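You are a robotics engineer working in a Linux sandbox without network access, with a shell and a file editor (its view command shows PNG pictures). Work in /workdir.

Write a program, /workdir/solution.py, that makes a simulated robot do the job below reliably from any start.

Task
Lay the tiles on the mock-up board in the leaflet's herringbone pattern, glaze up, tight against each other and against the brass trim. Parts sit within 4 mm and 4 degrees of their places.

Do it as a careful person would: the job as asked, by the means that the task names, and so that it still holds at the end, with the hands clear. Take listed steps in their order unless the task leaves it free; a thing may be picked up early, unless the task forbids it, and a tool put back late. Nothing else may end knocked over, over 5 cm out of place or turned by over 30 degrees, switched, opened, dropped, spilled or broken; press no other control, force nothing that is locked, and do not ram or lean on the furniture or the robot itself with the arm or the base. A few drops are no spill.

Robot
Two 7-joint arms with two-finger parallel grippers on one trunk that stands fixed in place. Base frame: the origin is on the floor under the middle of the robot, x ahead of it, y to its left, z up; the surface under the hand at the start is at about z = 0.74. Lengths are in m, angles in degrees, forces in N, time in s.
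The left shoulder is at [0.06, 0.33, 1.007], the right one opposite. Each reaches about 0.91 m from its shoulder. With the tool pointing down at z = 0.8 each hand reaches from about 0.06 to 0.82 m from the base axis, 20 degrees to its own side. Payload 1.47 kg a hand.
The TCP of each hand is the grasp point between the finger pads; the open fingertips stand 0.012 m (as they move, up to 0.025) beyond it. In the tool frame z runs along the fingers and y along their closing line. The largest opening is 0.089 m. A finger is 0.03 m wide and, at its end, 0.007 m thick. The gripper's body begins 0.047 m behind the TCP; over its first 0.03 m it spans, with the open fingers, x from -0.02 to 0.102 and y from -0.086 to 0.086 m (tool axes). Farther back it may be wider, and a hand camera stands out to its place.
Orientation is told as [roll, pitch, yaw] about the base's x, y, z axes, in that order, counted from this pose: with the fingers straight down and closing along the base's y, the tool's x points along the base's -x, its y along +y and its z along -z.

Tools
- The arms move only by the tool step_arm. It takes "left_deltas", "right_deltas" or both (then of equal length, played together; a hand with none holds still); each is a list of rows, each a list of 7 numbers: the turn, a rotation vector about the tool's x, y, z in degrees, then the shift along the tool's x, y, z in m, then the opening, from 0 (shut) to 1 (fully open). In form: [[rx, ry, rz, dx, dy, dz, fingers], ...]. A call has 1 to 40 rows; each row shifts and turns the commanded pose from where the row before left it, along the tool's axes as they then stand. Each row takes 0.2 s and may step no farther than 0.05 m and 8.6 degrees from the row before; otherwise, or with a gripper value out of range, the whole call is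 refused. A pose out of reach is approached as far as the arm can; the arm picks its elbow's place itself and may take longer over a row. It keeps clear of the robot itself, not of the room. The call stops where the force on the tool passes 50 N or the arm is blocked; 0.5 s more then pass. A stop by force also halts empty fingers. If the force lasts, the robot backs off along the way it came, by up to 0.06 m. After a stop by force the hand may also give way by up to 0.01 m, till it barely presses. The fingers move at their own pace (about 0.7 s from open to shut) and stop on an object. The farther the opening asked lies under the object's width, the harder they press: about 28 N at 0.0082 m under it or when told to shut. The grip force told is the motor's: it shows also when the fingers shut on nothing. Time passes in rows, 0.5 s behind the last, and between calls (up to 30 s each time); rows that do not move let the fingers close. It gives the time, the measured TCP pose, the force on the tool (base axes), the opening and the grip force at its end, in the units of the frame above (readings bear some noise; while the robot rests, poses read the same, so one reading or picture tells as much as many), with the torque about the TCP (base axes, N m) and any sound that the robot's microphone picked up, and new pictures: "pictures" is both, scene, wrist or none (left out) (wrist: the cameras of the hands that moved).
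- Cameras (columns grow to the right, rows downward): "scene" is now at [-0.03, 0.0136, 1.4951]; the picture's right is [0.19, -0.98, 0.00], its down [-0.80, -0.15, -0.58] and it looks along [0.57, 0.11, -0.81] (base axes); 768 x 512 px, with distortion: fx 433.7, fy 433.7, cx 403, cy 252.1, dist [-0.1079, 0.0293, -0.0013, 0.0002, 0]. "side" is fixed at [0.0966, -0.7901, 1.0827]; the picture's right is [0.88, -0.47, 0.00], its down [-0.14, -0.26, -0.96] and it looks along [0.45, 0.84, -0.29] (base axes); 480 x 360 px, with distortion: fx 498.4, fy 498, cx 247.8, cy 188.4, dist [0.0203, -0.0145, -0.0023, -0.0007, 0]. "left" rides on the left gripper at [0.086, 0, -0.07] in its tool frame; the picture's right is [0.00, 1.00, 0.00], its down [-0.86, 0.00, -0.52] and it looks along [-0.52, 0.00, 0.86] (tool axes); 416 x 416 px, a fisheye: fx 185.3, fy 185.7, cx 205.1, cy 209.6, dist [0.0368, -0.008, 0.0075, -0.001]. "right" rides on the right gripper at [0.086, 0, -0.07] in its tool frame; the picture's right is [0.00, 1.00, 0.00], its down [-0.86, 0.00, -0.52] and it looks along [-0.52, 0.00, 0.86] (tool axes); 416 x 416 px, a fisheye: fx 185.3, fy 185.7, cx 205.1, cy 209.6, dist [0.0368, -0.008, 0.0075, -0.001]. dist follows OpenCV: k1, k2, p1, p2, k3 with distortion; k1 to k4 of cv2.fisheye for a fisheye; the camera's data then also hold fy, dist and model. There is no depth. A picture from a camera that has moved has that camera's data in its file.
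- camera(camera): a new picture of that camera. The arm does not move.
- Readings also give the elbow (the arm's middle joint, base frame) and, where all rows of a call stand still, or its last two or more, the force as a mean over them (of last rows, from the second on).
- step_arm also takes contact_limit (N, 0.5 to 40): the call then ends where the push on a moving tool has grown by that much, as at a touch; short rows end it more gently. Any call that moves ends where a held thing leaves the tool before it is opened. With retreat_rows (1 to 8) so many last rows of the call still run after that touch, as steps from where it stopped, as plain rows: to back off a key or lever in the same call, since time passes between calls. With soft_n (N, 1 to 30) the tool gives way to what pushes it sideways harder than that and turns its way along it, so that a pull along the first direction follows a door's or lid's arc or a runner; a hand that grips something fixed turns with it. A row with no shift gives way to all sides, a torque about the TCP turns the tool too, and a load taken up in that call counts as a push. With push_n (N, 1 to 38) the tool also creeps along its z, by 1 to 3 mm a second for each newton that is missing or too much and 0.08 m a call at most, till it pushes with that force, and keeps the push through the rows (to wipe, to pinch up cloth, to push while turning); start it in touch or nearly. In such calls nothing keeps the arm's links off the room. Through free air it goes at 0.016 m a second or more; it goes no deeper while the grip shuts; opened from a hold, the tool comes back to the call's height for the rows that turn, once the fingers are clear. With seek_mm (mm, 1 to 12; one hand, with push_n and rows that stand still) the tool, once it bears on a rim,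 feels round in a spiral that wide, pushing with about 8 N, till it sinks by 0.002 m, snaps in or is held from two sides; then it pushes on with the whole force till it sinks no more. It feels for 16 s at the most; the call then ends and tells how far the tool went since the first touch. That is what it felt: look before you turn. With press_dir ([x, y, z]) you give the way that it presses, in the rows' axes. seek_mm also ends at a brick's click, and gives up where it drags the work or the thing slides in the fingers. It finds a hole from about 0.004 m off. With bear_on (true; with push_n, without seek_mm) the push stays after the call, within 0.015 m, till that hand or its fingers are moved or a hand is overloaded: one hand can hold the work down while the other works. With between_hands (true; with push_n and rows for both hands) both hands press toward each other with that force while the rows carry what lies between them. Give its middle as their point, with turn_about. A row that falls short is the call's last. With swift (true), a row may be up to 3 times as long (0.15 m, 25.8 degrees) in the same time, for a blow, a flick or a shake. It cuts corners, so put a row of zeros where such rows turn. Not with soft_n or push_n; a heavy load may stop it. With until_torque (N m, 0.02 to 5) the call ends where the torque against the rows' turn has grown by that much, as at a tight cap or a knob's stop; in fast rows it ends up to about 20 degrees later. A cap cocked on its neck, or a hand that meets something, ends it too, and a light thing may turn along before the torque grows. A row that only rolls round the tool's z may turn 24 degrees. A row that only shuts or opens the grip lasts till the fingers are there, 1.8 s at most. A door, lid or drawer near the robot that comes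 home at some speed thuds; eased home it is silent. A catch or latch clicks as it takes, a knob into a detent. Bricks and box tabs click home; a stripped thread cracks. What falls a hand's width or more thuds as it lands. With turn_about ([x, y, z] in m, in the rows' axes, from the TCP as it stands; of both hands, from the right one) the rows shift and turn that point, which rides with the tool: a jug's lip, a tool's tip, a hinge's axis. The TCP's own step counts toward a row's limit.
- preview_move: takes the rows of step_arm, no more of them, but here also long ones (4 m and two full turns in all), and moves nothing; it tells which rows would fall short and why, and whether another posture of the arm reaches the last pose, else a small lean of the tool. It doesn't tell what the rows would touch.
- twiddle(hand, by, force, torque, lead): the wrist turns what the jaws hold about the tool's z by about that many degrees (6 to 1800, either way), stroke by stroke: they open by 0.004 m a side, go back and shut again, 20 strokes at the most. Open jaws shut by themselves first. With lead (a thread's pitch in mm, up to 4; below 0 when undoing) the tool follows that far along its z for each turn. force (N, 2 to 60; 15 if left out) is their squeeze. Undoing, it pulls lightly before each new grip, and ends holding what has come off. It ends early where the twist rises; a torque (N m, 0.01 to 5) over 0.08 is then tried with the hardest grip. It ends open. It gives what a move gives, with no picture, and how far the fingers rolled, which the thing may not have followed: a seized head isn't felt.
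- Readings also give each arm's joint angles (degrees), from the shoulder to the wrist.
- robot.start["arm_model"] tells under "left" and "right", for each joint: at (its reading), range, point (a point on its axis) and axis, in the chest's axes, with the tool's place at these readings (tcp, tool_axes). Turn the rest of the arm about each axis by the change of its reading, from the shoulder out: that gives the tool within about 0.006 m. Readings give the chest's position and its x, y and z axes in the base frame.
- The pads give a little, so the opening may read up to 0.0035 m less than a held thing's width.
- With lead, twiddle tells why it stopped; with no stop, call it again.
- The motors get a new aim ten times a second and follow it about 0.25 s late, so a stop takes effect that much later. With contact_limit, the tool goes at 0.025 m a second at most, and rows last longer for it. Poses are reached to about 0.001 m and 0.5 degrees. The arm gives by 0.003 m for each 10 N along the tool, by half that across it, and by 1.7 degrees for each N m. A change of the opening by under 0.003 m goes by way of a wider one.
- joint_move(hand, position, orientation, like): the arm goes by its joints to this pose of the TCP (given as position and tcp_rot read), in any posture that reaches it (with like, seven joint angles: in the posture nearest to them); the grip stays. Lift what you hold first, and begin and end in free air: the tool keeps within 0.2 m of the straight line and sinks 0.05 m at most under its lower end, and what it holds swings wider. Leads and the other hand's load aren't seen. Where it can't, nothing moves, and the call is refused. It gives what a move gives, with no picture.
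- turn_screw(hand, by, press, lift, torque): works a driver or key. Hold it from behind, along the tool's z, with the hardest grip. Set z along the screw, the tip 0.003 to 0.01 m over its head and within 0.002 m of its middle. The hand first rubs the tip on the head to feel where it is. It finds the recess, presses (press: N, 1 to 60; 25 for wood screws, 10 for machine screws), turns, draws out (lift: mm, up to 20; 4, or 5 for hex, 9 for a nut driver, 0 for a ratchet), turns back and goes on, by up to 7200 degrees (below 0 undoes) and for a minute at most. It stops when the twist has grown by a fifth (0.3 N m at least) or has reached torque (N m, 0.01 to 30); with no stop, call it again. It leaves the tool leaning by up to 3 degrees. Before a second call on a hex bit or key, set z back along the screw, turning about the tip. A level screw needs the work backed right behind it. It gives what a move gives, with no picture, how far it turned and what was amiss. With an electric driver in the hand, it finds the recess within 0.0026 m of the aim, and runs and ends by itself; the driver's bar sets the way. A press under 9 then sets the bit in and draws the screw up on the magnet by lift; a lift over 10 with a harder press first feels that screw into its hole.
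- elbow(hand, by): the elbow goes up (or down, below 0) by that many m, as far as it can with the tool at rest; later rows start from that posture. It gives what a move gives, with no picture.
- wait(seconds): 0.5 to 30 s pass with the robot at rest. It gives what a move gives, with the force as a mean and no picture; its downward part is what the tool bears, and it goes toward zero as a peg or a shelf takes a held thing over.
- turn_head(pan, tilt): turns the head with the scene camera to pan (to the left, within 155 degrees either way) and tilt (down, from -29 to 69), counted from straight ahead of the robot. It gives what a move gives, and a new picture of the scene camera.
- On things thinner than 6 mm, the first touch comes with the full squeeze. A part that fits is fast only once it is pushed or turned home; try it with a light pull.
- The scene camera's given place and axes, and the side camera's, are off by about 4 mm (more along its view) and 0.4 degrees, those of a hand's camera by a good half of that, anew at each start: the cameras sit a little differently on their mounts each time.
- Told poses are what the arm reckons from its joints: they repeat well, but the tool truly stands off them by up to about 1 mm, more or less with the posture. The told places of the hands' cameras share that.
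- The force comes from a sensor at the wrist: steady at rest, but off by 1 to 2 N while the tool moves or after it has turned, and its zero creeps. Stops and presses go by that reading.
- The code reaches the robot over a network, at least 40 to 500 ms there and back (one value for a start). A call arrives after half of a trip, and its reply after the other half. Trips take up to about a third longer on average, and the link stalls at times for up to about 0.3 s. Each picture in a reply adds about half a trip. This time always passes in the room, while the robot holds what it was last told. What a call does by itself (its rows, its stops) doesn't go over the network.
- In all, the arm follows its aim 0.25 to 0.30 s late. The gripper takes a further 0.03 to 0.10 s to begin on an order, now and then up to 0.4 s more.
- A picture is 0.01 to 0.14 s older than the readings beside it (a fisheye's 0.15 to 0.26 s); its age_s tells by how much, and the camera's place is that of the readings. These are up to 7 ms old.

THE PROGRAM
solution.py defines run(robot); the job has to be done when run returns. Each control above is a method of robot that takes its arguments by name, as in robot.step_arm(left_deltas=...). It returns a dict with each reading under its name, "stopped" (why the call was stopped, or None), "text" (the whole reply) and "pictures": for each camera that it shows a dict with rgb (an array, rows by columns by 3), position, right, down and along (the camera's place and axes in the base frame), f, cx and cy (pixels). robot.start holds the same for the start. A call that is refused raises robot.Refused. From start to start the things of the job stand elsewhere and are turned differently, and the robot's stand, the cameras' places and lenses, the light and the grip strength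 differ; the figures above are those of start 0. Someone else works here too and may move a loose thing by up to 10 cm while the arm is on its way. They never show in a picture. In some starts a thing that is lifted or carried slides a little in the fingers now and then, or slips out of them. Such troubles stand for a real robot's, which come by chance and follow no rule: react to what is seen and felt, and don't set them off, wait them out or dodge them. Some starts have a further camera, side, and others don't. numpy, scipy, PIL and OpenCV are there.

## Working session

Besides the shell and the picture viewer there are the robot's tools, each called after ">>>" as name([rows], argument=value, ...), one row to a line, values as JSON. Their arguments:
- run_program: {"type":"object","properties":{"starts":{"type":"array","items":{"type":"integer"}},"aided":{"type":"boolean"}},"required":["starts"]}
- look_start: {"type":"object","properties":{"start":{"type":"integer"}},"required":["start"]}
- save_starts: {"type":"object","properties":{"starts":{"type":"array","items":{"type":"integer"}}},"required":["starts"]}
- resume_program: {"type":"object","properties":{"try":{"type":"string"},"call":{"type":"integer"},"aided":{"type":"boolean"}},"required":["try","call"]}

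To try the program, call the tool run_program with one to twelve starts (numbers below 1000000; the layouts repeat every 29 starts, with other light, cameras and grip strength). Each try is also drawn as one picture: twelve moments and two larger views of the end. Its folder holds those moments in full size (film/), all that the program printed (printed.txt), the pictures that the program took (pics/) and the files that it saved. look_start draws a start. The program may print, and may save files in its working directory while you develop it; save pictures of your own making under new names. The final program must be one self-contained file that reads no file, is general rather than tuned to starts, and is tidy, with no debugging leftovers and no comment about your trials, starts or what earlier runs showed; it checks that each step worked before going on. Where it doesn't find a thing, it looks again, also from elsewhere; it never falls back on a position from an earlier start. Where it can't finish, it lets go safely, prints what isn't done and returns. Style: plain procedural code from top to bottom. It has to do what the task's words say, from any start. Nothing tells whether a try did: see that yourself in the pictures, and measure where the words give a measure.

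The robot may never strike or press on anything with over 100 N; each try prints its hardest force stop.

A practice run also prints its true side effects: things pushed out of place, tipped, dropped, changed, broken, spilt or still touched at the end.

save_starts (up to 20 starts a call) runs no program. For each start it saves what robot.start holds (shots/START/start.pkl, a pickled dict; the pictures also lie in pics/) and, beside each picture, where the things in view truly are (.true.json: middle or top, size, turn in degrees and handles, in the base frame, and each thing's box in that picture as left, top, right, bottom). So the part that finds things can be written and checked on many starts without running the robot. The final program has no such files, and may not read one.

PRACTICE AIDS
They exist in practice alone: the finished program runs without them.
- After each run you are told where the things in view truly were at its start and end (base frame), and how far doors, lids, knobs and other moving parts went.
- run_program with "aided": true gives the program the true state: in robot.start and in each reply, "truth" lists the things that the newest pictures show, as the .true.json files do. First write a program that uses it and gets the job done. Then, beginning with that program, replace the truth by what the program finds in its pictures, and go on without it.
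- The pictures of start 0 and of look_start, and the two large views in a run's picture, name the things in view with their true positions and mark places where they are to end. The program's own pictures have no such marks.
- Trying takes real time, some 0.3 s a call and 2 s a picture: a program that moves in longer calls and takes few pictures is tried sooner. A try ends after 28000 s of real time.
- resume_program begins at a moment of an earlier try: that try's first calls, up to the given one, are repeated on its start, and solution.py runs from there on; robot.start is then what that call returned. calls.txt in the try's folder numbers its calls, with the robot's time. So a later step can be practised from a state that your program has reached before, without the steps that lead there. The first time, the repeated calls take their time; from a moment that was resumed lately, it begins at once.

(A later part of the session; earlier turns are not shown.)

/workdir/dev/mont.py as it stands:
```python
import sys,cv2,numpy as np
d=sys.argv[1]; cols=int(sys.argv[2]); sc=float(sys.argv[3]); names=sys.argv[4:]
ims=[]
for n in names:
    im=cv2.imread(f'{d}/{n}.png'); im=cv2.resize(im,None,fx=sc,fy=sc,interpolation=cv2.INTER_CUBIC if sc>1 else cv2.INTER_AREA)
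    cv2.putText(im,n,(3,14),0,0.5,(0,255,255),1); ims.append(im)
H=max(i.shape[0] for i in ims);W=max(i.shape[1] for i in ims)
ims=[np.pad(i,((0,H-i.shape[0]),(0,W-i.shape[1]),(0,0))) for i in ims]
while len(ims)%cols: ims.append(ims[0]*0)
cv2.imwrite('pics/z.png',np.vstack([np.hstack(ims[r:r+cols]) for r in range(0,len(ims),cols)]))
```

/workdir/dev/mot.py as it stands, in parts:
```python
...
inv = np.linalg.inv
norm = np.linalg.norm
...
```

>>> run_program(starts=[4], aided=true)

```text
start 4: the program ran to its end; ended at 69 s after 31 calls; force stops 0; side effects: none; picture: runs/006_start4/film.png
truly, at the start (base frame, m): green half tile middle [0.816, -0.323, 0.745], turned -10.0 degrees; white backsplash tile middle [0.66, 0.359, 0.745], turned 102.0 degrees; white backsplash tile middle [0.74, -0.172, 0.745], turned 83.0 degrees; white half tile middle [0.405, -0.039, 0.745], turned -106.0 degrees; green half tile middle [0.817, 0.359, 0.745], turned 117.0 degrees; green backsplash tile middle [0.414, 0.503, 0.745], turned -116.0 degrees; green backsplash tile middle [0.663, -0.162, 0.745], turned -83.0 degrees; green backsplash tile middle [0.395, 0.349, 0.745], turned -120.0 degrees; green half tile middle [0.533, 0.462, 0.745], turned -141.0 degrees; white half tile middle [0.625, -0.29, 0.745], turned -126.0 degrees; white backsplash tile middle [0.582, -0.146, 0.745], turned -85.0 degrees; white backsplash tile middle [0.888, 0.513, 0.745], turned -81.0 degrees; white backsplash tile middle [0.571, 0.352, 0.745], turned -80.0 degrees; green half tile middle [0.418, -0.204, 0.745], turned 134.0 degrees; green backsplash tile middle [0.663, 0.584, 0.745], turned -88.0 degrees
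truly, at the end (base frame, m): green half tile middle [0.816, -0.323, 0.745], turned -10.0 degrees; white backsplash tile middle [0.66, 0.359, 0.745], turned 102.0 degrees; white backsplash tile middle [0.74, -0.172, 0.745], turned 83.0 degrees; white half tile middle [0.405, -0.039, 0.745], turned -106.0 degrees; green half tile middle [0.676, 0.225, 0.763], turned 90.0 degrees; green backsplash tile middle [0.414, 0.503, 0.745], turned -116.0 degrees; green backsplash tile middle [0.663, -0.162, 0.745], turned -83.0 degrees; green backsplash tile middle [0.395, 0.349, 0.745], turned -120.0 degrees; green half tile middle [0.533, 0.462, 0.745], turned -141.0 degrees; white half tile middle [0.625, -0.29, 0.745], turned -126.0 degrees; white backsplash tile middle [0.582, -0.146, 0.745], turned -85.0 degrees; white backsplash tile middle [0.795, 0.492, 0.745], turned -82.0 degrees; white backsplash tile middle [0.571, 0.352, 0.745], turned -80.0 degrees; green half tile middle [0.418, -0.204, 0.745], turned 134.0 degrees; green backsplash tile middle [0.663, 0.584, 0.745], turned -88.0 degrees; tile leaflet middle [0.95, 0.072, 0.873], turned -93.0 degrees
le [0.661, 0.201, 0.763] 90.0 0
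l 47.5 [0.6609, 0.1608, 0.8049] err [-0.1 -0.2 -0.5] 0.3 F [-0.4, -0.3, -0.3] 0.0 18.0 [ 23  41 -10  87   8  54  11] [ 0.55  15.692]  []
l 49.2 [0.6607, 0.1607, 0.7855] err [-0.3 -0.3  0.1] 0.3 F [0.1, -0.2, 0.3] 0.0 17.7 [23 42 -9 87  8 51 11] [ 0.549 15.692]  []
l 50.6 [0.6612, 0.1762, 0.7858] err [0.2 0.2 0.4] 0.2 F [0.0, -0.4, 0.2] 0.0 17.8 [22 42 -9 88  8 51 10] [ 0.545 14.359]  []
   TRUE green half tile [0.661, 0.208, 0.763] 90.0 0
l 54.7 [0.6606, 0.1946, 0.7859] err [ -0.4 -26.4   0.5] 0.2 F [0.3, -0.9, 0.1] 0.0 17.5 [20 41 -9 90  8 50  8] [ 0.536 10.267] stopped in row 17 (left hand): the force on the tool changed [('stopped in row 17 (left hand)', "the force on the tool changed by as much as was asked; the commanded pose now lies on the row's line, as far along as the tool got")]
   TRUE green half tile [0.661, 0.226, 0.763] 90.0 0
l 56.1 [0.6606, 0.1894, 0.8359] err [ 0.  -0.2 -0. ] 0.1 F [0.0, 0.2, 0.4] 0.0 17.6 [ 21  36 -10  88   7  56   9] [ 0.546 12.984]  []
   TRUE green half tile [0.661, 0.225, 0.763] 90.0 0
l 59.0 [0.621, 0.2254, 0.8047] err [ 0.   0.4 -0.7] 0.4 F [-0.2, 0.3, -0.5] 0.0 18.7 [ 34  33 -26 103  19  48  88] [  0.497 100.588]  []
l 60.7 [0.6212, 0.2247, 0.784] err [ 0.2 -0.3 -1.4] 0.3 F [0.1, 0.0, 0.2] 0.0 18.1 [ 33  36 -25 103  20  46  88] [  0.496 100.588]  []
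l 62.4 [0.635, 0.2255, 0.7848] err [-1.   0.5 -0.6] 0.4 F [-0.1, -0.1, 0.0] 0.0 17.9 [ 32  38 -25 100  20  47  88] [  0.51  100.318] stopped in row 4 (left hand): the force on the tool changed  [('stopped in row 4 (left hand)', "the force on the tool changed by as much as was asked; the commanded pose now lies on the row's line, as far along as the tool got")]
   TRUE green half tile [0.668, 0.225, 0.763] 90.0 0
l 64.6 [0.6434, 0.2246, 0.7845] err [-37.6  -0.4  -0.9] 0.4 F [0.2, 0.1, 0.3] 0.0 18.1 [ 31  39 -25  97  20  48  88] [ 0.555 99.585] stopped in row 8 (left hand): the force on the tool changed  [('stopped in row 8 (left hand)', "the force on the tool changed by as much as was asked; the commanded pose now lies on the row's line, as far along as the tool got")]
   TRUE green half tile [0.676, 0.225, 0.763] 90.0 0
l 65.9 [0.6378, 0.2252, 0.834] err [-0.6  0.6 -0.5] 0.0 F [-0.1, 0.0, -0.7] 0.0 17.6 [ 33  33 -27  98  18  53  89] [  0.516 100.388]  []
   TRUE green half tile [0.676, 0.225, 0.763] 90.0 0
l 68.8 [0.6263, 0.2254, 0.8826] err [0.3 0.4 0.2] 0.1 F [0.1, 0.0, 0.2] 0.0888 0.0 [ 20  25 -11  98   6  57   7] [ 0.515 10.496]  []
```

```bash
cd /workdir; d=$(ls -d runs/* | tail -1); echo $d; head -36 $d/printed.txt | cut -c1-330;  ls $d/pics/*.png | xargs -n1 basename | tr '\n' ' '
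```

```text
runs/006_start4
[-75.6, -11.9, -3.0, 114.2, -0.7, 77.7, -78.1] None
[-76.0, -11.9, -2.7, 114.3, -0.6, 77.6, -78.3] None
   TRUE white backsplash tile [0.888, 0.513, 0.745] -81.0 0
l 18.2 [0.8279, 0.4986, 0.8281] err [-0.4 -1.2 -0.2] 0.2 F [0.4, -0.9, 2.0] 0.0152 0.0 [-12  53   0  84   4  -1  -4] [ 0.562 -0.   ]  []
l 19.4 [0.8772, 0.5103, 0.7915] err [ 0.1 -0.3  1.2] 0.1 F [0.8, -0.8, 2.6] 0.0148 0.1 [-12  69  -1  60   4   6  -3] [ 0.616 -0.   ]  []
l 22.3 [0.877, 0.5106, 0.7785] err [-0.1  0.   6.2] 0.1 F [0.1, 0.0, 0.7] 0.0148 0.0 [-12  71  -1  58   4   6  -3] [ 0.619 -0.   ] stopped in row 12 (left hand): the force on the tool changed [('stopped in row 12 (left hand)', "the force on the tool changed by as much as was asked; the commanded pose now lies on the row's line, 
   TRUE white backsplash tile [0.888, 0.513, 0.745] -81.0 0
l 27.8 [0.7834, 0.49, 0.7786] err [4.  1.  0.1] 0.8 F [3.0, 0.7, 5.1] 0.0148 0.2 [-13  52   1  96   4 -14  -4] [ 0.52  -0.142]  []
   TRUE white backsplash tile [0.795, 0.492, 0.745] -82.0 0
l 29.0 [0.7812, 0.4892, 0.8429] err [-2.2 -0.8 -5.7] 1.0 F [0.1, 0.3, 0.2] 0.0152 0.1 [-12  43   0  99   4  -7  -4] [ 0.512 -0.14 ]  []
   TRUE white backsplash tile [0.795, 0.492, 0.745] -82.0 0
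   TRUE green half tile [0.817, 0.359, 0.745] 117.0 0
l 30.6 [0.8088, 0.3543, 0.8381] err [ 0.4 -0.3 -0.5] 0.4 F [-0.4, -0.3, -0.1] 0.0684 0.1 [ 16  52 -22  74   8  34  26] [ 0.586 30.319]  []
l 31.7 [0.8088, 0.3544, 0.7888] err [ 0.4 -0.2  0.2] 0.5 F [-0.1, -0.1, 0.3] 0.0684 0.1 [ 15  56 -21  74   9  30  26] [ 0.586 31.319]  []
l 33.6 [0.8084, 0.3549, 0.7681] err [ 0.   0.3 -0.5] 0.4 F [-0.2, 0.3, 0.3] 0.0684 0.0 [ 15  58 -21  74   9  28  26] [ 0.587 31.735]  []
   TRUE green half tile [0.817, 0.359, 0.745] 117.0 0
l 34.6 [0.8083, 0.3549, 0.7681] err [-0.1  0.3 -0.5] 0.3 F [-0.4, 0.3, 0.1] 0.0496 22.0 [ 15  58 -21  74   9  28  26] [ 0.587 31.735]  []
   TRUE green half tile [0.818, 0.359, 0.745] 117.0 0
l 36.1 [0.8085, 0.3552, 0.818] err [ 0.1  0.6 -0.6] 0.4 F [0.1, 0.1, -0.5] 0.0496 22.0 [ 15  53 -22  74   8  32  26] [ 0.585 30.712]  []
   TRUE green half tile [0.818, 0.36, 0.795] 117.0 0
l 38.4 [0.6504, 0.2015, 0.8176] err [ 0.1  1.5 -1. ] 0.2 F [0.2, 0.6, -0.5] 0.0496 22.3 [ 28  27 -15 120   2  10  14] [ 0.434 15.915]  []
   TRUE green half tile [0.66, 0.201, 0.794] 90.0 0
l 40.1 [0.6509, 0.2003, 0.7935] err [ 0.6  0.3 -1.1] 0.3 F [-0.2, 0.0, -0.3] 0.0496 22.0 [ 27  30 -14 119   2   7  14] [ 0.434 16.258]  []
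l 43.1 [0.651, 0.2006, 0.7863] err [0.7 0.6 5.7] 0.2 F [0.0, -0.1, 0.5] 0.0496 21.6 [ 27  31 -14 119   2   6  14] [ 0.435 16.465] stopped in row 12 (left hand): the force on the tool changed [('stopped in row 12 (left hand)', "the force on the tool changed by as much as was asked; the commanded pose now lies on the row's line, a
   TRUE green half tile [0.661, 0.201, 0.763] 90.0 0
l 44.2 [0.651, 0.2007, 0.7862] err [ 0.   0.1 -0.1] 0.0 F [0.0, -0.2, -0.1] 0.0556 0.1 [ 27  31 -14 119   2   6  14] [ 0.435 16.257]  []
l 45.9 [0.6496, 0.1996, 0.8559] err [-0.7 -0.4 -0.7] 0.2 F [0.2, -0.4, 0.1] 0.0556 0.1 [ 31  22 -18 119   0  16  16] [ 0.436 15.399]  []
   TRUE green half tile [0.661, 0.201, 0.763] 90.0 0
l 47.5 [0.6609, 0.1608, 0.8049] err [-0.1 -0.2 -0.5] 0.3 F [-0.4, -0.3, -0.3] 0.0 18.0 [ 23  41 -10  87   8  54  11] [ 0.55  15.692]  []
l 49.2 [0.6607, 0.1607, 0.7855] err [-0.3 -0.3  0.1] 0.3 F [0.1, -0.2, 0.3] 0.0 17.7 [23 42 -9 87  8 51 11] [ 0.549 15.692]  []
l 50.6 [0.6612, 0.1762, 0.7858] err [0.2 0.2 0.4] 0.2 F [0.0, -0.4, 0.2] 0.0 17.8 [22 42 -9 88  8 51 10] [ 0.545 14.359]  []
   TRUE green half tile [0.661, 0.208, 0.763] 90.0 0
l 54.7 [0.6606, 0.1946, 0.7859] err [ -0.4 -26.4   0.5] 0.2 F [0.3, -0.9, 0.1] 0.0 17.5 [20 41 -9 90  8 50  8] [ 0.536 10.267] stopped in row 17 (left hand): the force on the tool changed [('stopped in row 17 (left hand)', "the force on the tool changed by as much as was asked; the commanded pose now lies on the row's line, as f
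   TRUE green half tile [0.661, 0.226, 0.763] 90.0 0
l 56.1 [0.6606, 0.1894, 0.8359] err [ 0.  -0.2 -0. ] 0.1 F [0.0, 0.2, 0.4] 0.0 17.6 [ 21  36 -10  88   7  56   9] [ 0.546 12.984]  []
   TRUE green half tile [0.661, 0.225, 0.763] 90.0 0
000_left.png 000_right.png 000_scene.png 000_side.png 004_scene.png 005_scene.png 006_scene.png 007_left.png 007_scene.png 009_left.png 010_left.png 012_left.png 013_left.png 015_left.png 017_left.png 018_left.png 019_left.png 022_left.png 024_left.png 028_left.png 029_left.png 031_left.png 035_left.png 036_left.png 037_left.png 039_left.png 039_scene.png 
```

```bash
cd /workdir; python3 dev/mont.py runs/006_start4/pics 3 0.7 004_scene 006_scene 005_scene; cp pics/z.png pics/z2.png; python3 dev/mont.py runs/006_start4/pics 4 1 007_left 013_left 018_left 022_left 024_left 029_left 037_left 039_left
```

```text
(no output)
```

View /workdir/pics/z2.png

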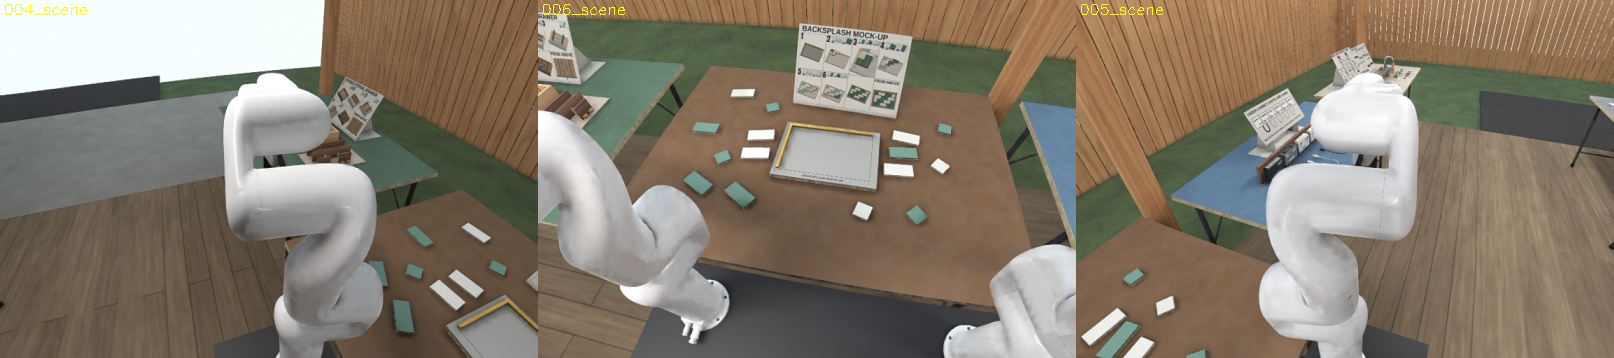

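View /workdir/pics/z.png

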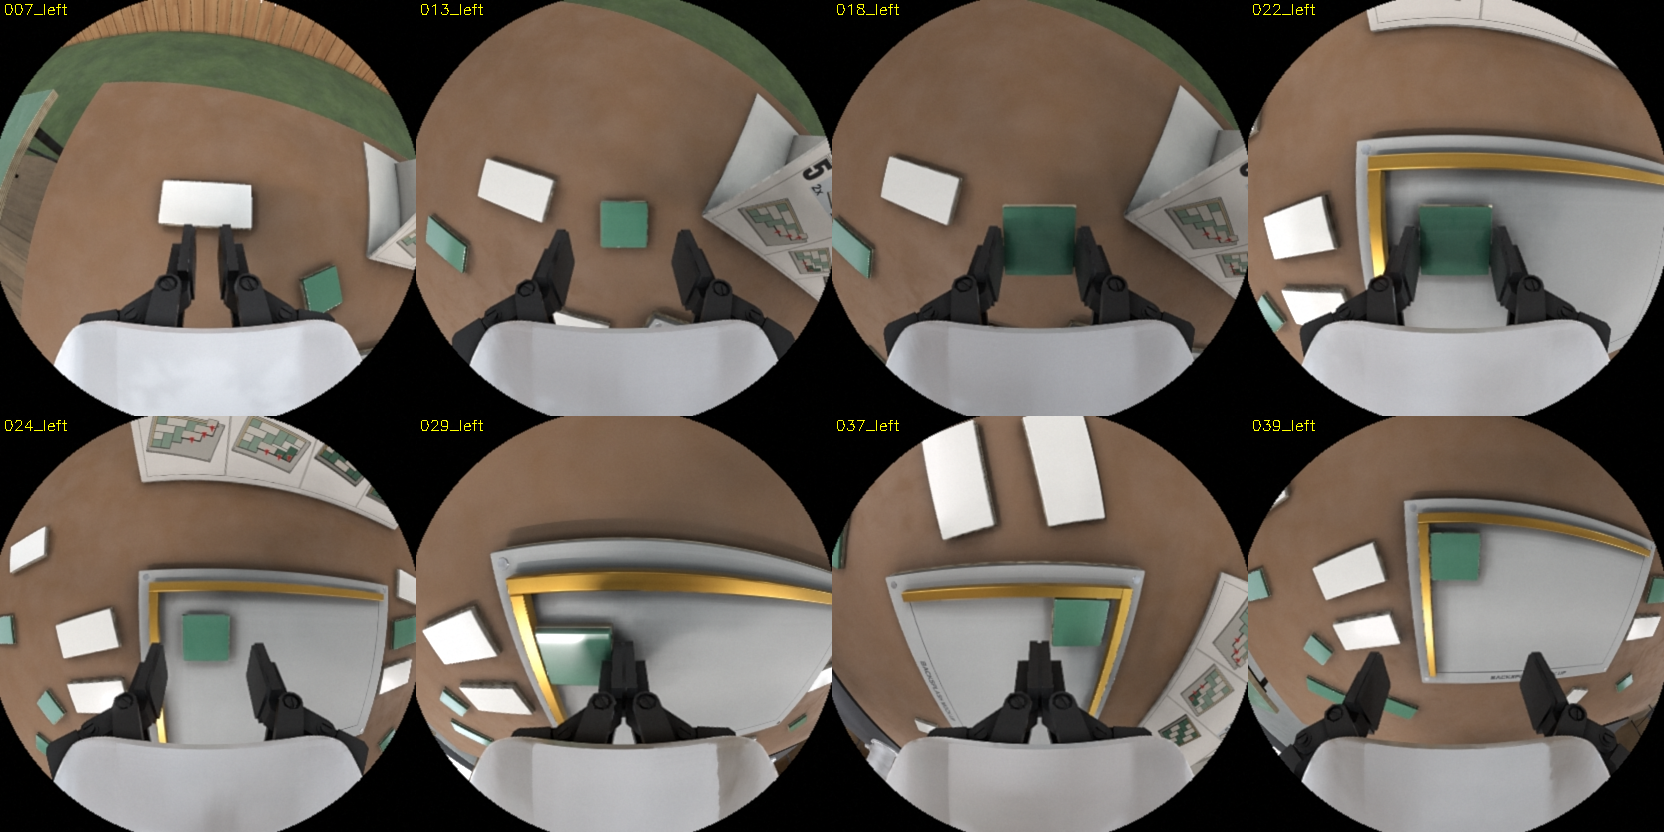

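```bash
cd /workdir; cat > dev/p1_geometry.py <<'E'
"""Lay the backsplash tiles on the mock-up board in the leaflet's herringbone pattern.

The head camera finds the board and the loose tiles, a hand camera measures each tile from close by.
A tile is gripped across its width, set down a finger's thickness short of its place and pushed home
from its two free sides. Poses are 4 x 4 matrices in the base frame. A tile's or the board's pose is
the middle of its top face; a tile's x runs along its length, the board's x and y point at the trims.
"""
from itertools import product
from types import SimpleNamespace

import cv2
import numpy as np
from numpy.linalg import inv, norm
from scipy.optimize import least_squares
from scipy.spatial.transform import Rotation

SIDE, THICKNESS = 0.05, 0.01
BOARD_SIZE, BOARD_THICKNESS = (0.25, 0.35), 0.018
FIELD_SIZE, TRIM_WIDTH = (0.2, 0.3), 0.01
ROUGH_TABLE_HEIGHT = 0.74

# The leaflet's steps 2 to 6, a line each: colour, row and column from the trim's corner, rows, columns.
PATTERN = [
    ("green", 0, 0, 1, 1), ("white", 0, 1, 1, 2), ("white", 1, 0, 1, 2),
    ("white", 2, 0, 1, 1), ("green", 3, 0, 1, 1), ("green", 2, 1, 2, 1),
    ("green", 1, 2, 2, 1), ("green", 0, 3, 2, 1), ("green", 0, 4, 1, 1),
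    ("white", 0, 5, 1, 1), ("white", 1, 4, 1, 2), ("white", 2, 3, 1, 2),
    ("white", 3, 2, 1, 2), ("green", 3, 4, 1, 1), ("green", 2, 5, 2, 1),
]

HANDS = ("left", "right")
TOOL_LENGTH, WRIST_OFFSET = 0.247, 0.076
STRETCH_RANGE, TWIST_LIMIT = (0.17, 0.635), 150
FULL_OPENING, FINGER_WIDTH, FINGER_THICKNESS = 0.0888, 0.03, 0.007
GRIP_OPENING, RELEASE_OPENING = 0.036, 0.056
HOVER = 0.065
SEAT_TOLERANCE = 0.0016

CELL = 0.002
MAP_CORNER, MAP_SHAPE = np.array([0.1, -1.0]), (550, 1000)
UP = np.array([0.0, 0.0, 1.0])


class Setback(Exception):
    """A step did not work out; the job goes on from a fresh look at the table."""


# ---------------------------------------------------------------- geometry

def unit(vector):
    return vector / norm(vector, axis=-1, keepdims=True)


def frame(position=(0, 0, 0), roll=0.0, pitch=0.0, yaw=0.0):
    pose = np.eye(4)
    pose[:3, :3] = Rotation.from_euler("xyz", [roll, pitch, yaw], degrees=True).as_matrix()
    pose[:3, 3] = position
    return pose


def shifted(pose, by):
    pose = pose.copy()
    pose[:3, 3] += by
    return pose


def levelled(pose, height):
    return frame([*pose[:2, 3], height], yaw=heading(pose))


def transform(pose, points):
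    return np.asarray(points) @ pose[:3, :3].T + pose[:3, 3]


def heading(pose):
    return np.degrees(np.arctan2(pose[1, 0], pose[0, 0]))


def tilt(pose):
    return np.degrees(np.arccos(min(1.0, abs(pose[2, 2]))))


def apart(a, b):
    return norm(a[:2, 3] - b[:2, 3])


def angle_between(a, b):
    return np.degrees(np.arccos(np.clip((np.sum(a[:3, :3] * b[:3, :3]) - 1) / 2, -1, 1)))


def corners(size, margin=0.0):
    return np.array([[1, 1, 0], [-1, 1, 0], [-1, -1, 0], [1, -1, 0]]) * np.append(np.divide(size, 2) + margin, 0)


def lattice(size, spacing, margin=0.0):
    """Points that cover a rectangle about the origin, as rows by columns by 3."""
    spans = [side + 2 * margin for side in size]
    x, y = np.meshgrid(*[np.linspace(-s / 2, s / 2, round(s / spacing) + 1) for s in spans], indexing="ij")
    return np.stack([x, y, np.zeros_like(x)], axis=-1)


def make_tile(colour, length, pose):
    name = f"{colour} {'half ' if length < 1.5 * SIDE else ''}tile"
    return SimpleNamespace(name=name, colour=colour, size=(length, SIDE), pose=pose)


def moved(tile, pose):
    return make_tile(tile.colour, tile.size[0], pose)


def symmetries(tile):
    return range(0, 360, 90 if tile.size[0] == SIDE else 180)


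def overlap(a, b):
    """The share of the smaller tile that the other one covers, seen from above."""
    outlines = [np.float32(1000 * transform(t.pose, corners(t.size))[:, :2]) for t in (a, b)]
    return cv2.intersectConvexConvex(*outlines)[0] / (1e6 * SIDE * min(a.size[0], b.size[0]))


def pattern_places(board):
    places = []
    for colour, row, column, rows, columns in PATTERN:
        middle = [FIELD_SIZE[0] / 2 - SIDE * (row + rows / 2), FIELD_SIZE[1] / 2 - SIDE * (column + columns / 2)]
        pose = board @ frame([*middle, THICKNESS], yaw=90 if columns > rows else 0)
        places.append(make_tile(colour, SIDE * rows * columns, pose))
    return places


def misfit(job, tile, place):
    """How far the tile has still to go along the board's axes, and by how many degrees it is askew."""
    period = symmetries(tile).step
    askew = (heading(inv(place.pose) @ tile.pose) + period / 2) % period - period / 2
    return (place.pose[:3, 3] - tile.pose[:3, 3]) @ job.board[:3, :3], abs(askew)


# ---------------------------------------------------------------- the map of the table

def map_points(height):
    rows, columns = np.indices(MAP_SHAPE)
    return np.dstack([MAP_CORNER[0] + CELL * rows, MAP_CORNER[1] + CELL * columns, np.full(MAP_SHAPE, height)])


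def look_up(grid, points):
    index = np.clip(np.rint((points[..., :2] - MAP_CORNER) / CELL).astype(int), 0, np.subtract(MAP_SHAPE, 1))
    return grid[index[..., 0], index[..., 1]]


def height_map(job, tiles=()):
    """The height of the table, the board with its trims and laid tiles, the given tiles and the leaflet."""
    depth, width = FIELD_SIZE
    slabs = [(job.board, BOARD_SIZE),
             (job.board @ frame([(depth + TRIM_WIDTH) / 2, TRIM_WIDTH / 2, THICKNESS]), (TRIM_WIDTH, width + TRIM_WIDTH)),
             (job.board @ frame([0, (width + TRIM_WIDTH) / 2, THICKNESS]), (depth, TRIM_WIDTH))]
    slabs += [(tile.pose, tile.size) for tile in [*job.places[:job.laid], *tiles]]
    heights = np.full(MAP_SHAPE, job.table, np.float32)
    for pose, size in sorted(slabs, key=lambda slab: slab[0][2, 3]):
        cells = (transform(pose, corners(size, -CELL / 2))[:, :2] - MAP_CORNER) / CELL
        cv2.fillConvexPoly(heights, np.int32(np.rint(16 * cells[:, ::-1])), float(pose[2, 3]), shift=4)
    heights[job.leaflet] = job.table + 0.3
    return heights


def surroundings(job, tile):
    return height_map(job, [other for other in job.loose if other is not tile])


E
cat > dev/p2_vision.py <<'E'
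# ---------------------------------------------------------------- pictures

def project(view, points, mount=None):
    """The pixels at which points of the base frame show; mount stands in for the camera's known offset."""
    lens, k = view.lens, view.lens["dist"]
    camera = view.told @ (view.mount if mount is None else mount)
    x, y, z = np.moveaxis((points - camera[:3, 3]) @ camera[:3, :3], -1, 0)
    if lens["model"] == "fisheye":
        radius = np.hypot(x, y) + 1e-12
        slant = np.arctan2(radius, z)
        scale = slant * np.polyval([k[3], k[2], k[1], k[0], 1], slant ** 2) / radius
        u, v = x * scale, y * scale
    else:
        z = np.maximum(z, 0.55 * np.hypot(x, y))
        x, y = x / z, y / z
        r2 = x * x + y * y
        scale = np.polyval([k[4], k[1], k[0], 1], r2)
        u = x * scale + 2 * k[2] * x * y + k[3] * (r2 + 2 * x * x)
        v = y * scale + 2 * k[3] * x * y + k[2] * (r2 + 2 * y * y)
    return np.stack([lens["f"] * u + lens["cx"], lens["fy"] * v + lens["cy"]], axis=-1)


def sample(view, pixels):
    grid = np.float32(pixels).reshape(len(pixels), -1, 2)
    return cv2.remap(view.image, grid, None, cv2.INTER_LINEAR).reshape(*pixels.shape[:-1], 3)


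def colours_at(view, points):
    return sample(view, project(view, points))


def tones(colours):
    """Lightness, redness and yellowness on a log scale, on which exposure and colour cast are mere offsets."""
    red, green, blue = np.moveaxis(np.log(np.maximum(colours, 0) + 8), -1, 0)
    return np.stack([(red + green + blue) / 3, red - green, green - blue], axis=-1)


def materials(view, colours):
    """What the colours are likely to be, judged against the table's colour in the same picture."""
    light, red, yellow = np.moveaxis(tones(colours) - view.table_tone, -1, 0)
    return SimpleNamespace(
        light=light,
        dark=colours.max(axis=-1) < 0.5 * np.exp(view.table_tone[0]),
        table=(abs(red) < 0.1) & (abs(yellow) < 0.12) & (abs(light) < 0.6),
        green=(red < -0.37) & (light > -0.9),
        pale=(red >= -0.37) & (red < -0.11) & (yellow < 0.1) & (light > 0.15),
        brass=(yellow > 0.25) & (light > -0.6))


def make_view(job, camera, picture):
    told = frame(picture["position"])
    told[:3, :3] = np.column_stack([picture["right"], picture["down"], picture["along"]])
    image = cv2.GaussianBlur(np.float32(picture["rgb"]), (0, 0), 0.7)
    if camera in HANDS:
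        image[round(picture["cy"] + 0.6 * picture["f"]):] = 0  # the gripper's own body
    view = SimpleNamespace(camera=camera, lens=picture, told=told, mount=job.mounts[camera], image=image)
    axis = unit(told[:3, 2] - 0.2 * UP)
    aim = told[:3, 3] + axis * (job.table - told[2, 3]) / axis[2]
    points = (aim + lattice((0.6, 0.7), 0.015)).reshape(-1, 3)
    colours = colours_at(view, points)
    shown = colours.max(axis=1) > 25
    bare = shown & look_up(job.bare, points)
    view.table_tone = np.median(tones(colours[bare if bare.sum() > 50 else shown]), axis=0)
    return view


def take_view(job, camera):
    return make_view(job, camera, job.robot.camera(camera=camera)["pictures"][camera])


def trace_rim(view, pose, size, span):
    """Where the picture shows a rectangle's rim: the first clear edge from inside, within span pixels."""
    ends = corners(size)
    sides = [np.linspace(a, b, round(np.sqrt(norm(b - a)) * 60))[1:-1] for a, b in zip(ends, np.roll(ends, -1, 0))]
    points = np.vstack(sides)
    ahead = np.vstack([np.tile(unit(side[1] - side[0]), (len(side), 1)) for side in sides])
    pixels = project(view, transform(pose, points))
    along = unit(project(view, transform(pose, points + 0.001 * ahead)) - pixels)
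    outward = along[:, ::-1] * [-1, 1]
    offsets = np.arange(-span - 1, span + 1.1, 0.5)
    across = pixels[:, None] + offsets[:, None] * outward[:, None]
    profile = np.mean([sample(view, across + k * along[:, None]) for k in (-1, 0, 1)], axis=0)
    slope = norm(profile[:, 2:] - profile[:, :-2], axis=2)
    before, here, after = slope[:, :-2], slope[:, 1:-1], slope[:, 2:]
    peaks = (here >= before) & (here > after) & (here > np.maximum(6, 0.45 * here.max(axis=1, keepdims=True)))
    first = np.arange(len(points)), peaks.argmax(axis=1)
    bend = np.maximum(2 * here[first] - before[first] - after[first], 1e-6)
    offset = offsets[2:-2][first[1]] + 0.25 * (after[first] - before[first]) / bend
    seen = peaks.any(axis=1) & ~materials(view, profile[:, 0]).dark
    return SimpleNamespace(points=points[seen], outward=outward[seen], count=len(points),
                           pixels=(pixels + offset[:, None] * outward)[seen])


def rim_errors(view, pose, rim, mount=None):
    return np.sum((project(view, transform(pose, rim.points), mount) - rim.pixels) * rim.outward, axis=1)


def nudge(values, free=range(6)):
    """A small change of pose from millimetres and degrees; free tells which of the six are given."""
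    change = np.zeros(6)
    change[list(free)] = values
    return frame(change[:3] / 1000, *change[3:])


def fit_rectangle(view, pose, size, spans, free=(0, 1, 5)):
    """The pose that lays the rectangle on the picture's edges, and the share of its rim that agrees."""
    for span in spans:
        rim = trace_rim(view, pose, size, span)
        fit = least_squares(lambda x: np.append(rim_errors(view, pose @ nudge(x, free), rim), 0.03 * x),
                            np.zeros(len(free)), loss="cauchy", f_scale=span / 5, max_nfev=12, xtol=1e-3, ftol=1e-3)
        pose = pose @ nudge(fit.x, free)
    return pose, np.sum(np.exp(-rim_errors(view, pose, rim) ** 2)) / rim.count


# ---------------------------------------------------------------- finding the board

def spot_board(job, view):
    """The pose of the pale board with brass along two edges, or None."""
    cell = 2 * CELL
    x, y, _ = np.moveaxis(lattice(BOARD_SIZE, cell, 0.019), -1, 0)
    inside = np.float32((abs(x) < BOARD_SIZE[0] / 2) & (abs(y) < BOARD_SIZE[1] / 2))
    beyond = np.maximum(x - FIELD_SIZE[0] / 2, y - FIELD_SIZE[1] / 2)
    trims = np.float32((beyond > -0.004) & (beyond < 0.02)) * inside
    face = inside / inside.sum() - 0.5 * (1 - inside) / (1 - inside).sum()
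    area = lattice((1.0, 1.4), cell)
    best, board = 0.7, None
    for yaw in range(-44, 45, 2):
        points = transform(frame([0.6, 0, job.table + BOARD_THICKNESS], yaw=yaw), area)
        seen = materials(view, colours_at(view, points))
        brass = cv2.matchTemplate(np.float32(seen.brass), trims / trims.sum(), cv2.TM_CCORR)
        score = (brass + cv2.matchTemplate(np.float32(seen.pale | seen.brass), face, cv2.TM_CCORR)) * (brass > 0.1)
        row, column = np.unravel_index(score.argmax(), score.shape)
        if score[row, column] > best:
            best = score[row, column]
            board = frame(points[row + face.shape[0] // 2, column + face.shape[1] // 2], yaw=yaw)
    if board is None:
        return None
    board, agreement = fit_rectangle(view, board, BOARD_SIZE, (4, 3, 2))
    return board if agreement > 0.35 else None


def calibrate(job, sightings, free):
    """Fit the board's pose and the cameras' offsets on their mounts to all sightings of the board's rim."""
    cameras = sorted({view.camera for view, _ in sightings})
    spread = np.concatenate([np.multiply([4, 4, 6, 0.4, 0.4, 0.4], 0.6 if c in HANDS else 1) for c in cameras])
    rims = [(view, trace_rim(view, board, BOARD_SIZE, 2)) for view, board in sightings]

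    def unpack(x):
        mounts = {camera: nudge(x[6 * i:6 * i + 6]) for i, camera in enumerate(cameras)}
        return job.board @ nudge(x[len(spread):], free), mounts

    def errors(x):
        board, mounts = unpack(x)
        seen = [rim_errors(view, board, rim, mounts[view.camera]) for view, rim in rims]
        return np.concatenate([*seen, x[:len(spread)] / spread])

    job.board, mounts = unpack(least_squares(errors, np.zeros(len(spread) + len(free)), loss="soft_l1").x)
    job.mounts.update(mounts)
    job.table = job.board[2, 3] - BOARD_THICKNESS
    job.places = pattern_places(job.board)


def chart_table(job, view):
    """Note where the table is bare, and where the leaflet stands behind the board."""
    points = map_points(job.table)
    seen = materials(view, colours_at(view, points))
    job.bare = cv2.medianBlur(np.uint8(seen.table), 5) > 0
    behind = transform(inv(job.board), points)[..., 0] > BOARD_SIZE[0] / 2 + 0.03
    card = cv2.morphologyEx(np.uint8(seen.pale & behind), cv2.MORPH_CLOSE, np.ones((7, 7)))
    cv2.drawContours(card, cv2.findContours(card, cv2.RETR_EXTERNAL, cv2.CHAIN_APPROX_SIMPLE)[0], -1, 1, cv2.FILLED)
    card = cv2.morphologyEx(card, cv2.MORPH_OPEN, np.ones((21, 71)))
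    job.leaflet = cv2.dilate(card, np.ones((11, 15))) > 0


# ---------------------------------------------------------------- finding tiles

def along_sight(view, points, height):
    """The points at that height which show in the same pixels as the given ones."""
    eye = (view.told @ view.mount)[:3, 3]
    return eye + (points - eye) * ((height - eye[2]) / (points[..., 2:] - eye[2]))


def glazes(job, view, points):
    """The colours at the points, and for each glaze whether it shows there."""
    colours = colours_at(view, points)
    seen = materials(view, colours)
    spots = transform(job.board, lattice(BOARD_SIZE, 0.01, -0.006))
    board = materials(view, colours_at(view, spots))
    bare = board.pale & (look_up(height_map(job), spots) < job.board[2, 3] + 0.003)
    board_light = np.median(board.light[bare]) if bare.sum() > 20 else 0.5
    local = transform(inv(job.board), along_sight(view, points, job.board[2, 3]))
    over_board = np.all(abs(local[..., :2]) < np.divide(BOARD_SIZE, 2) + 0.004, axis=-1)
    white = seen.pale & (seen.light > np.where(over_board, board_light + 0.13, 0.35))
    return colours, {"green": seen.green, "white": white}


def match_outlines(plane, colours, glaze, least):
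    """Tiles whose outline and glaze fit a square picture taken from above the plane's origin, best first."""
    count = len(colours)
    middle = (count - 1) / 2
    found = []
    for yaw in range(0, 90, 5):
        turn = cv2.getRotationMatrix2D((middle, middle), -yaw, 1)
        image = cv2.warpAffine(colours, turn, (count, count))
        masks = {colour: cv2.warpAffine(np.float32(mask), turn, (count, count)) for colour, mask in glaze.items()}
        steps = [norm(np.roll(image, 1, axis) - np.roll(image, -1, axis), axis=2) for axis in (0, 1)]
        edges = [np.clip((step - 6) / 18, 0, 1) for step in steps]
        for size in ((SIDE, SIDE), (2 * SIDE, SIDE), (SIDE, 2 * SIDE)):
            rows, columns = (int(side / CELL / 2) for side in size)
            ends, flanks = cv2.blur(edges[0], (2 * columns - 3, 1)), cv2.blur(edges[1], (1, 2 * rows - 3))
            rim = sum(np.roll(ends, s * rows, 0) + np.roll(flanks, s * columns, 1) for s in (1, -1)) / 4
            for colour, mask in masks.items():
                score = rim * cv2.blur(mask, (2 * columns - 1, 2 * rows - 1)) ** 2
                for cell in np.argwhere((score > least) & (score == cv2.dilate(score, np.ones((13, 13))))):
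                    pose = plane @ frame(yaw=yaw) @ frame([*(cell - middle) * CELL, 0], yaw=90 * (columns > rows))
                    found.append((score[tuple(cell)], make_tile(colour, max(size), pose)))
    return [tile for _, tile in sorted(found, key=lambda entry: -entry[0])]


def spot_tiles(job, view, middle, width):
    """The loose tiles that a picture from afar shows in a square about the middle."""
    plane = frame([*middle[:2], job.table + THICKNESS])
    points = transform(plane, lattice((width, width), CELL))
    colours, glaze = glazes(job, view, points)
    table = cv2.blur(np.float32(materials(view, colours).table), (61, 61)) > 0.25
    laid_height = job.board[2, 3] + THICKNESS
    raised = along_sight(view, points, laid_height)
    heights = height_map(job)
    workplace = (table | (look_up(heights, raised) > job.table + 0.005)) & ~look_up(job.leaflet, points)
    glaze = {colour: np.float32(mask & workplace) for colour, mask in glaze.items()}
    for place in job.places[:job.laid]:
        within = np.all(abs(transform(inv(place.pose), raised)[..., :2]) < np.divide(place.size, 2) + 0.004, axis=-1)
        glaze[place.colour][within] *= 0.5
    tiles = []
    for tile in match_outlines(plane, colours, glaze, 0.45):
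        if all(apart(tile.pose, other.pose) > 0.11 or overlap(tile, other) < 0.3 for other in tiles):
            tiles.append(tile)
    for tile in tiles:
        higher = along_sight(view, tile.pose[:3, 3], laid_height)
        if look_up(heights, higher) > job.table + 0.005:
            tile.pose[:3, 3] = higher
        tile.pose = fit_rectangle(view, tile.pose, tile.size, (2,))[0]
    return tiles


def measure_tile(job, view, expected, radius):
    """The loose tile nearest the expected one in a picture from close by, lying flat or not; or None."""
    heights = height_map(job)
    guesses = []
    for level in (1, 2, 3, 4):
        plane = frame([*expected.pose[:2, 3], job.table + 0.0095 * level])
        colours, glaze = glazes(job, view, transform(plane, lattice((0.14, 0.14), CELL, radius)))
        highlight = glaze["white"] * 0.8 * (expected.colour == "green")
        matches = match_outlines(plane, colours, {expected.colour: glaze[expected.colour] + highlight}, 0.4)
        distinct = []
        for tile in matches:
            if tile.name == expected.name and apart(tile.pose, expected.pose) < radius and len(distinct) < 6:
                if all(overlap(tile, other) < 0.8 for other in distinct):
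                    distinct.append(tile)
        guesses += distinct
    best, found = -np.inf, None
    for guess in guesses:
        pose, agreement = fit_rectangle(view, guess.pose, guess.size, (7, 4, 3), range(6))
        face = transform(pose, lattice(guess.size, 0.005, -0.005))
        ground = look_up(heights, face)
        if tilt(pose) < 12 and abs(pose[2, 3] - THICKNESS - ground.max()) < 0.006:
            flat, flat_agreement = fit_rectangle(view, levelled(pose, ground.max() + THICKNESS), guess.size, (3, 3))
            if flat_agreement > agreement - 0.2:
                pose, agreement = flat, max(agreement, flat_agreement) + 0.05
        glaze = glazes(job, view, face)[1]
        glazed = glaze["green"].mean() > 0.15 if guess.colour == "green" else glaze["white"].mean() > 0.6
        lies_free = np.min(face[..., 2] - ground) > THICKNESS / 2
        merit = agreement - 1.5 * apart(pose, expected.pose)
        if glazed and lies_free and agreement > 0.6 and merit > best:
            best, found = merit, moved(guess, pose)
    return found


E
cat > dev/off.py <<'E'
import json,glob,pickle,time,sys
for f in sorted(glob.glob('/workdir/dev/p[0-9]_*.py')): exec(compile(open(f).read(),f,'exec'))
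np.set_printoptions(precision=4,suppress=True,linewidth=170)
def load(path):
    c=json.load(open(path+'.json')); c={k:(np.array(v) if isinstance(v,list) else v) for k,v in c.items()}
    c['rgb']=cv2.imread(path+'.png')[:,:,::-1].copy(); return c
def newjob():
    return SimpleNamespace(table=0.74,mounts={c:np.eye(4) for c in('scene','left','right')},bare=np.ones(MAP_SHAPE,bool),leaflet=np.zeros(MAP_SHAPE,bool),places=[],laid=0,loose=[],noted=[],failures=[],
      shoulder={'left':np.array([.06,.33,1.007]),'right':np.array([.06,-.33,1.007])})
def V(job,path): return make_view(job,path.split('_')[-1],load(path))
def desc(t): return 'None' if t is None else f"{t.name} {t.pose[:3,3]} yaw {heading(t.pose):.1f} tilt {tilt(t.pose):.1f}"
def truetile(t): return make_tile(t['name'].split()[0],SIDE if 'half' in t['name'] else 2*SIDE,frame(np.add(t['centre'],[0,0,.005]),yaw=t['yaw']))
def draw(view,tiles,sc=2,im=None,col=(0,0,255)):
    if im is None: im=cv2.resize(view.lens['rgb'][:,:,::-1],None,fx=sc,fy=sc,interpolation=cv2.INTER_CUBIC)
    for t in tiles:
        c=corners(t.size); P=np.vstack([np.linspace(a,b,6) for a,b in zip(c,np.roll(c,-1,0))])
        cv2.polylines(im,[np.int32(((project(view,transform(t.pose,P))+.5)*sc-.5)*16)],True,col if t.colour=='green' else (255,0,0),1,cv2.LINE_AA,4)
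    return im
E
cat > dev/t5.py <<'E'
exec(open('dev/off.py').read())
L=pickle.load(open('dev/layouts.pkl','rb'))
job=newjob(); d='runs/005_start0/pics/'
t=time.time(); v=V(job,d+'004_scene'); job.board=spot_board(job,v); print(job.board[:3,3],heading(job.board),time.time()-t)
chart_table(job,v)
S=[(v,job.board)]
for n in('055','058','056','061'):
    w=V(job,d+n+'_left'); b=spot_board(job,w); print(b[:3,3],heading(b),w.table_tone,fit_rectangle(w,b,BOARD_SIZE,(2,))[1]); S.append((w,b))
for sub in (S,S[:3],S[:1]+S[3:]):
    t=time.time();calibrate(job,sub,(0,1,5)); print(job.board[:3,3],heading(job.board),time.time()-t)
    for c,m in job.mounts.items(): print('  ',c,m[:3,3]*1e3,Rotation.from_matrix(m[:3,:3]).as_rotvec(degrees=True))
v=V(job,d+'004_scene')
t=time.time();T=spot_tiles(job,v,job.board[:3,3],1.3);print(len(T),time.time()-t)
TT=[truetile(x) for x in L[0][1]]
for a in T:
    b=min(TT,key=lambda b:apart(a.pose,b.pose)); print(a.name,a.name==b.name,*misfit(job,a,b))
im=draw(v,T,1.5)
P=map_points(.74)[job.leaflet][::7]; 
for u in project(v,P): cv2.circle(im,tuple(np.int32(u*1.5)),0,(255,0,255))
cv2.imwrite('pics/z.png',im)
for n in('065','067','068','070'):
    w=V(job,d+n+'_left'); t=time.time(); print(n,desc(measure_tile(job,w,make_tile('white',.1,frame([.535,.405,.75])),0.04 if n<'068' else 0.1)),time.time()-t)
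job=newjob(); d='runs/006_start4/pics/'; job.board=frame([.6,.1,.758]); chart_table(job,V(job,d+'006_scene'))
for n,c,l,p in(('007','white',.1,(.888,.513)),('012','white',.1,(.795,.492)),('013','green',.05,(.817,.359)),('024','green',.05,(.661,.201)),('031','green',.05,(.661,.225)),('029','green',.05,(.661,.225)),('037','green',.05,(.676,.225)),('039','green',.05,(.676,.225))):
    w=V(job,d+n+'_left'); t=time.time(); print(n,p,desc(measure_tile(job,w,make_tile(c,l,frame([*p,.75])),0.04)),time.time()-t)
E
python3 dev/t5.py
```

```text
[0.6079 0.1485 0.758 ] 0.33980341464834257 0.6374988555908203
[0.6087 0.1505 0.758 ] 0.1506684779398293 [4.6522 0.1966 0.2223] 0.8067134464401224
[0.6084 0.1501 0.758 ] -0.4588058885954896 [4.6833 0.2076 0.234 ] 0.8338917880591652
[0.6103 0.1513 0.758 ] -0.35970023405698043 [4.7091 0.1958 0.2193] 0.7296128528435797
[0.6101 0.1509 0.758 ] -0.056091029298091705 [4.7218 0.1947 0.2159] 0.7781041989170429
[0.6094 0.1505 0.758 ] -0.10730633032116245 0.0440518856048584
   scene [-0.753   0.184  -5.8757] [ 0.0796 -0.146   0.4317]
   left [-0.4225 -0.4777 -1.2525] [-0.2755  0.0749 -0.0238]
   right [0. 0. 0.] [0. 0. 0.]
[0.6085 0.1501 0.758 ] -0.07665911990634586 0.040287017822265625
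   scene [-0.6165  0.5748 -6.536 ] [ 0.0594 -0.1379  0.4057]
   left [-0.3229  0.5063 -0.8814] [-0.0608  0.0717 -0.05  ]
   right [0. 0. 0.] [0. 0. 0.]
[0.6102 0.1508 0.758 ] -0.10116364313893231 0.036496639251708984
   scene [-0.7547 -0.2352 -5.2703] [ 0.0974 -0.1538  0.4277]
   left [-0.2304 -0.8942 -1.5089] [-0.356   0.0699 -0.0551]
   right [0. 0. 0.] [0. 0. 0.]
15 1.211780309677124
white tile True [-0.001  -0.0011  0.    ] 0.09195536365365342
white tile True [-0.0019 -0.0004  0.    ] 0.18961974435978846
white half tile True [ 0.0018 -0.0007  0.    ] 0.7262645794206151
white tile True [ 0.001  -0.0011  0.    ] 0.17597463566909255
white half tile True [ 0.0004 -0.0011  0.    ] 0.07730075335319953
white tile True [ 0.0007 -0.0011  0.    ] 0.5186367367335833
white tile True [-0.0013 -0.001   0.    ] 0.8139193568993903
green half tile True [-0.0013 -0.0002  0.    ] 0.089930657170612
green half tile True [ 0.0004 -0.0012  0.    ] 2.9267626727522043
green tile True [-0.0008 -0.0021  0.    ] 1.3179841294087282
green half tile True [-0.0009 -0.0004  0.    ] 3.745353213786906
green tile True [-0.     -0.0018  0.    ] 1.0639007828534375
green tile True [-0.0009 -0.002   0.    ] 0.29382729141393327
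green tile True [-0.0029  0.0002  0.    ] 0.7694095950742508
green half tile True [-0.0024 -0.0018  0.    ] 2.4808888915258933
065 None 0.17966103553771973
067 None 0.15321636199951172
068 None 0.23688721656799316
070 None 0.2934737205505371
007 (0.888, 0.513) None 0.18564891815185547
012 (0.795, 0.492) None 0.11597394943237305
013 (0.817, 0.359) None 0.24262237548828125
024 (0.661, 0.201) None 0.2180635929107666
031 (0.661, 0.225) None 0.1642441749572754
029 (0.661, 0.225) None 0.11573219299316406
037 (0.676, 0.225) None 0.1836092472076416
039 (0.676, 0.225) None 0.18329334259033203
```

View /workdir/pics/z.png

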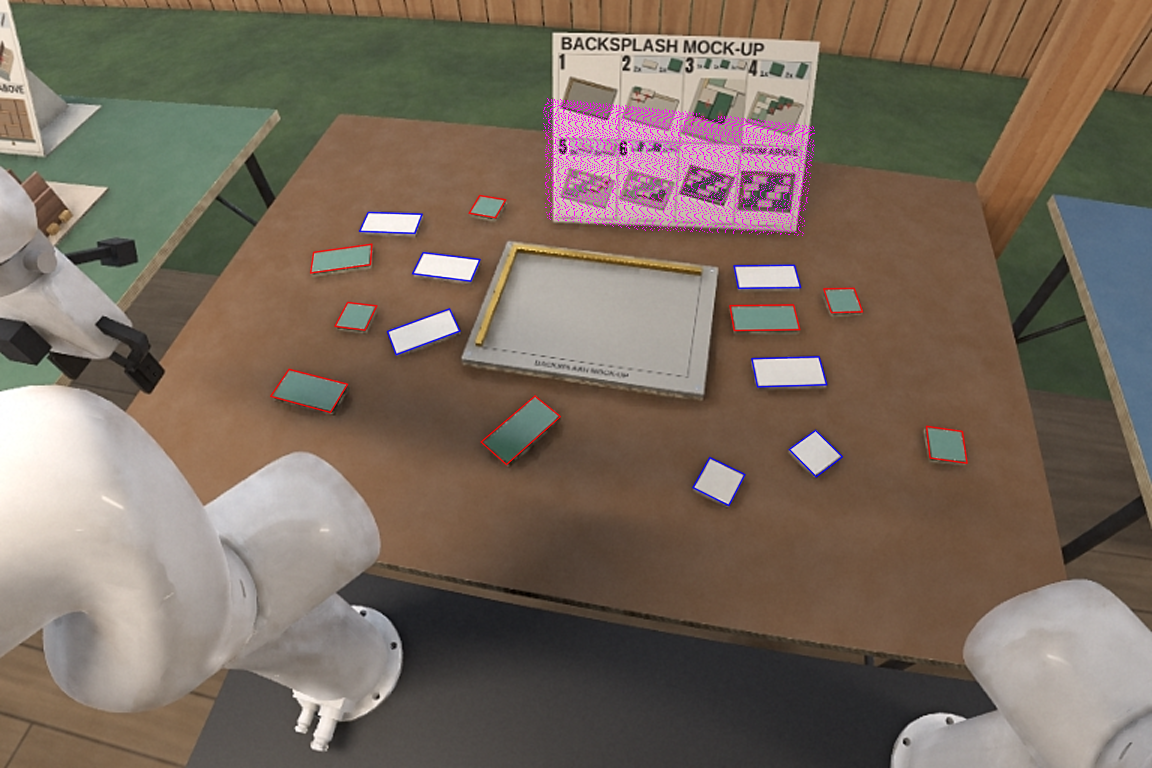

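```bash
cd /workdir; cat > dev/t6.py <<'E'
exec(open('dev/off.py').read())
job=newjob(); d='runs/006_start4/pics/'; job.board=frame([.6,.1,.758]); chart_table(job,V(job,d+'006_scene'))
w=V(job,d+'007_left'); e=make_tile('white',.1,frame([.888,.513,.75]))
plane = frame([*e.pose[:2, 3], job.table + 0.0095])
colours, glaze = glazes(job, w, transform(plane, lattice((0.14, 0.14), CELL, .04)))
print(w.table_tone,colours.shape,glaze['white'].sum())
for t in match_outlines(plane,colours,glaze,.4)[:3]:
    print(desc(t)); p,a=fit_rectangle(w,t.pose,t.size,(7,4,3),range(6)); print(desc(moved(t,p)),a)
    face=transform(p, lattice(t.size, 0.005, -0.005)); print(face.shape,glazes(job,w,face)[1]['white'].mean(),look_up(height_map(job),face).max())
E
python3 dev/t6.py
```

```text
[4.7666 0.221  0.2053] (111, 111, 3) 1177
white tile [0.8923 0.5117 0.7495] yaw 100.0 tilt 0.0
white tile [0.8928 0.512  0.7457] yaw 99.4 tilt 2.7 0.9163905624385816
(19, 9, 3) 1.0 0.74
white tile [0.8922 0.5114 0.7495] yaw 95.0 tilt 0.0
white tile [0.8928 0.512  0.7457] yaw 99.3 tilt 2.7 0.9156928734560126
(19, 9, 3) 1.0 0.74
white tile [0.8924 0.5121 0.7495] yaw 105.0 tilt 0.0
white tile [0.8928 0.512  0.7457] yaw 99.4 tilt 2.7 0.9143458894202137
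(19, 9, 3) 1.0 0.74
```

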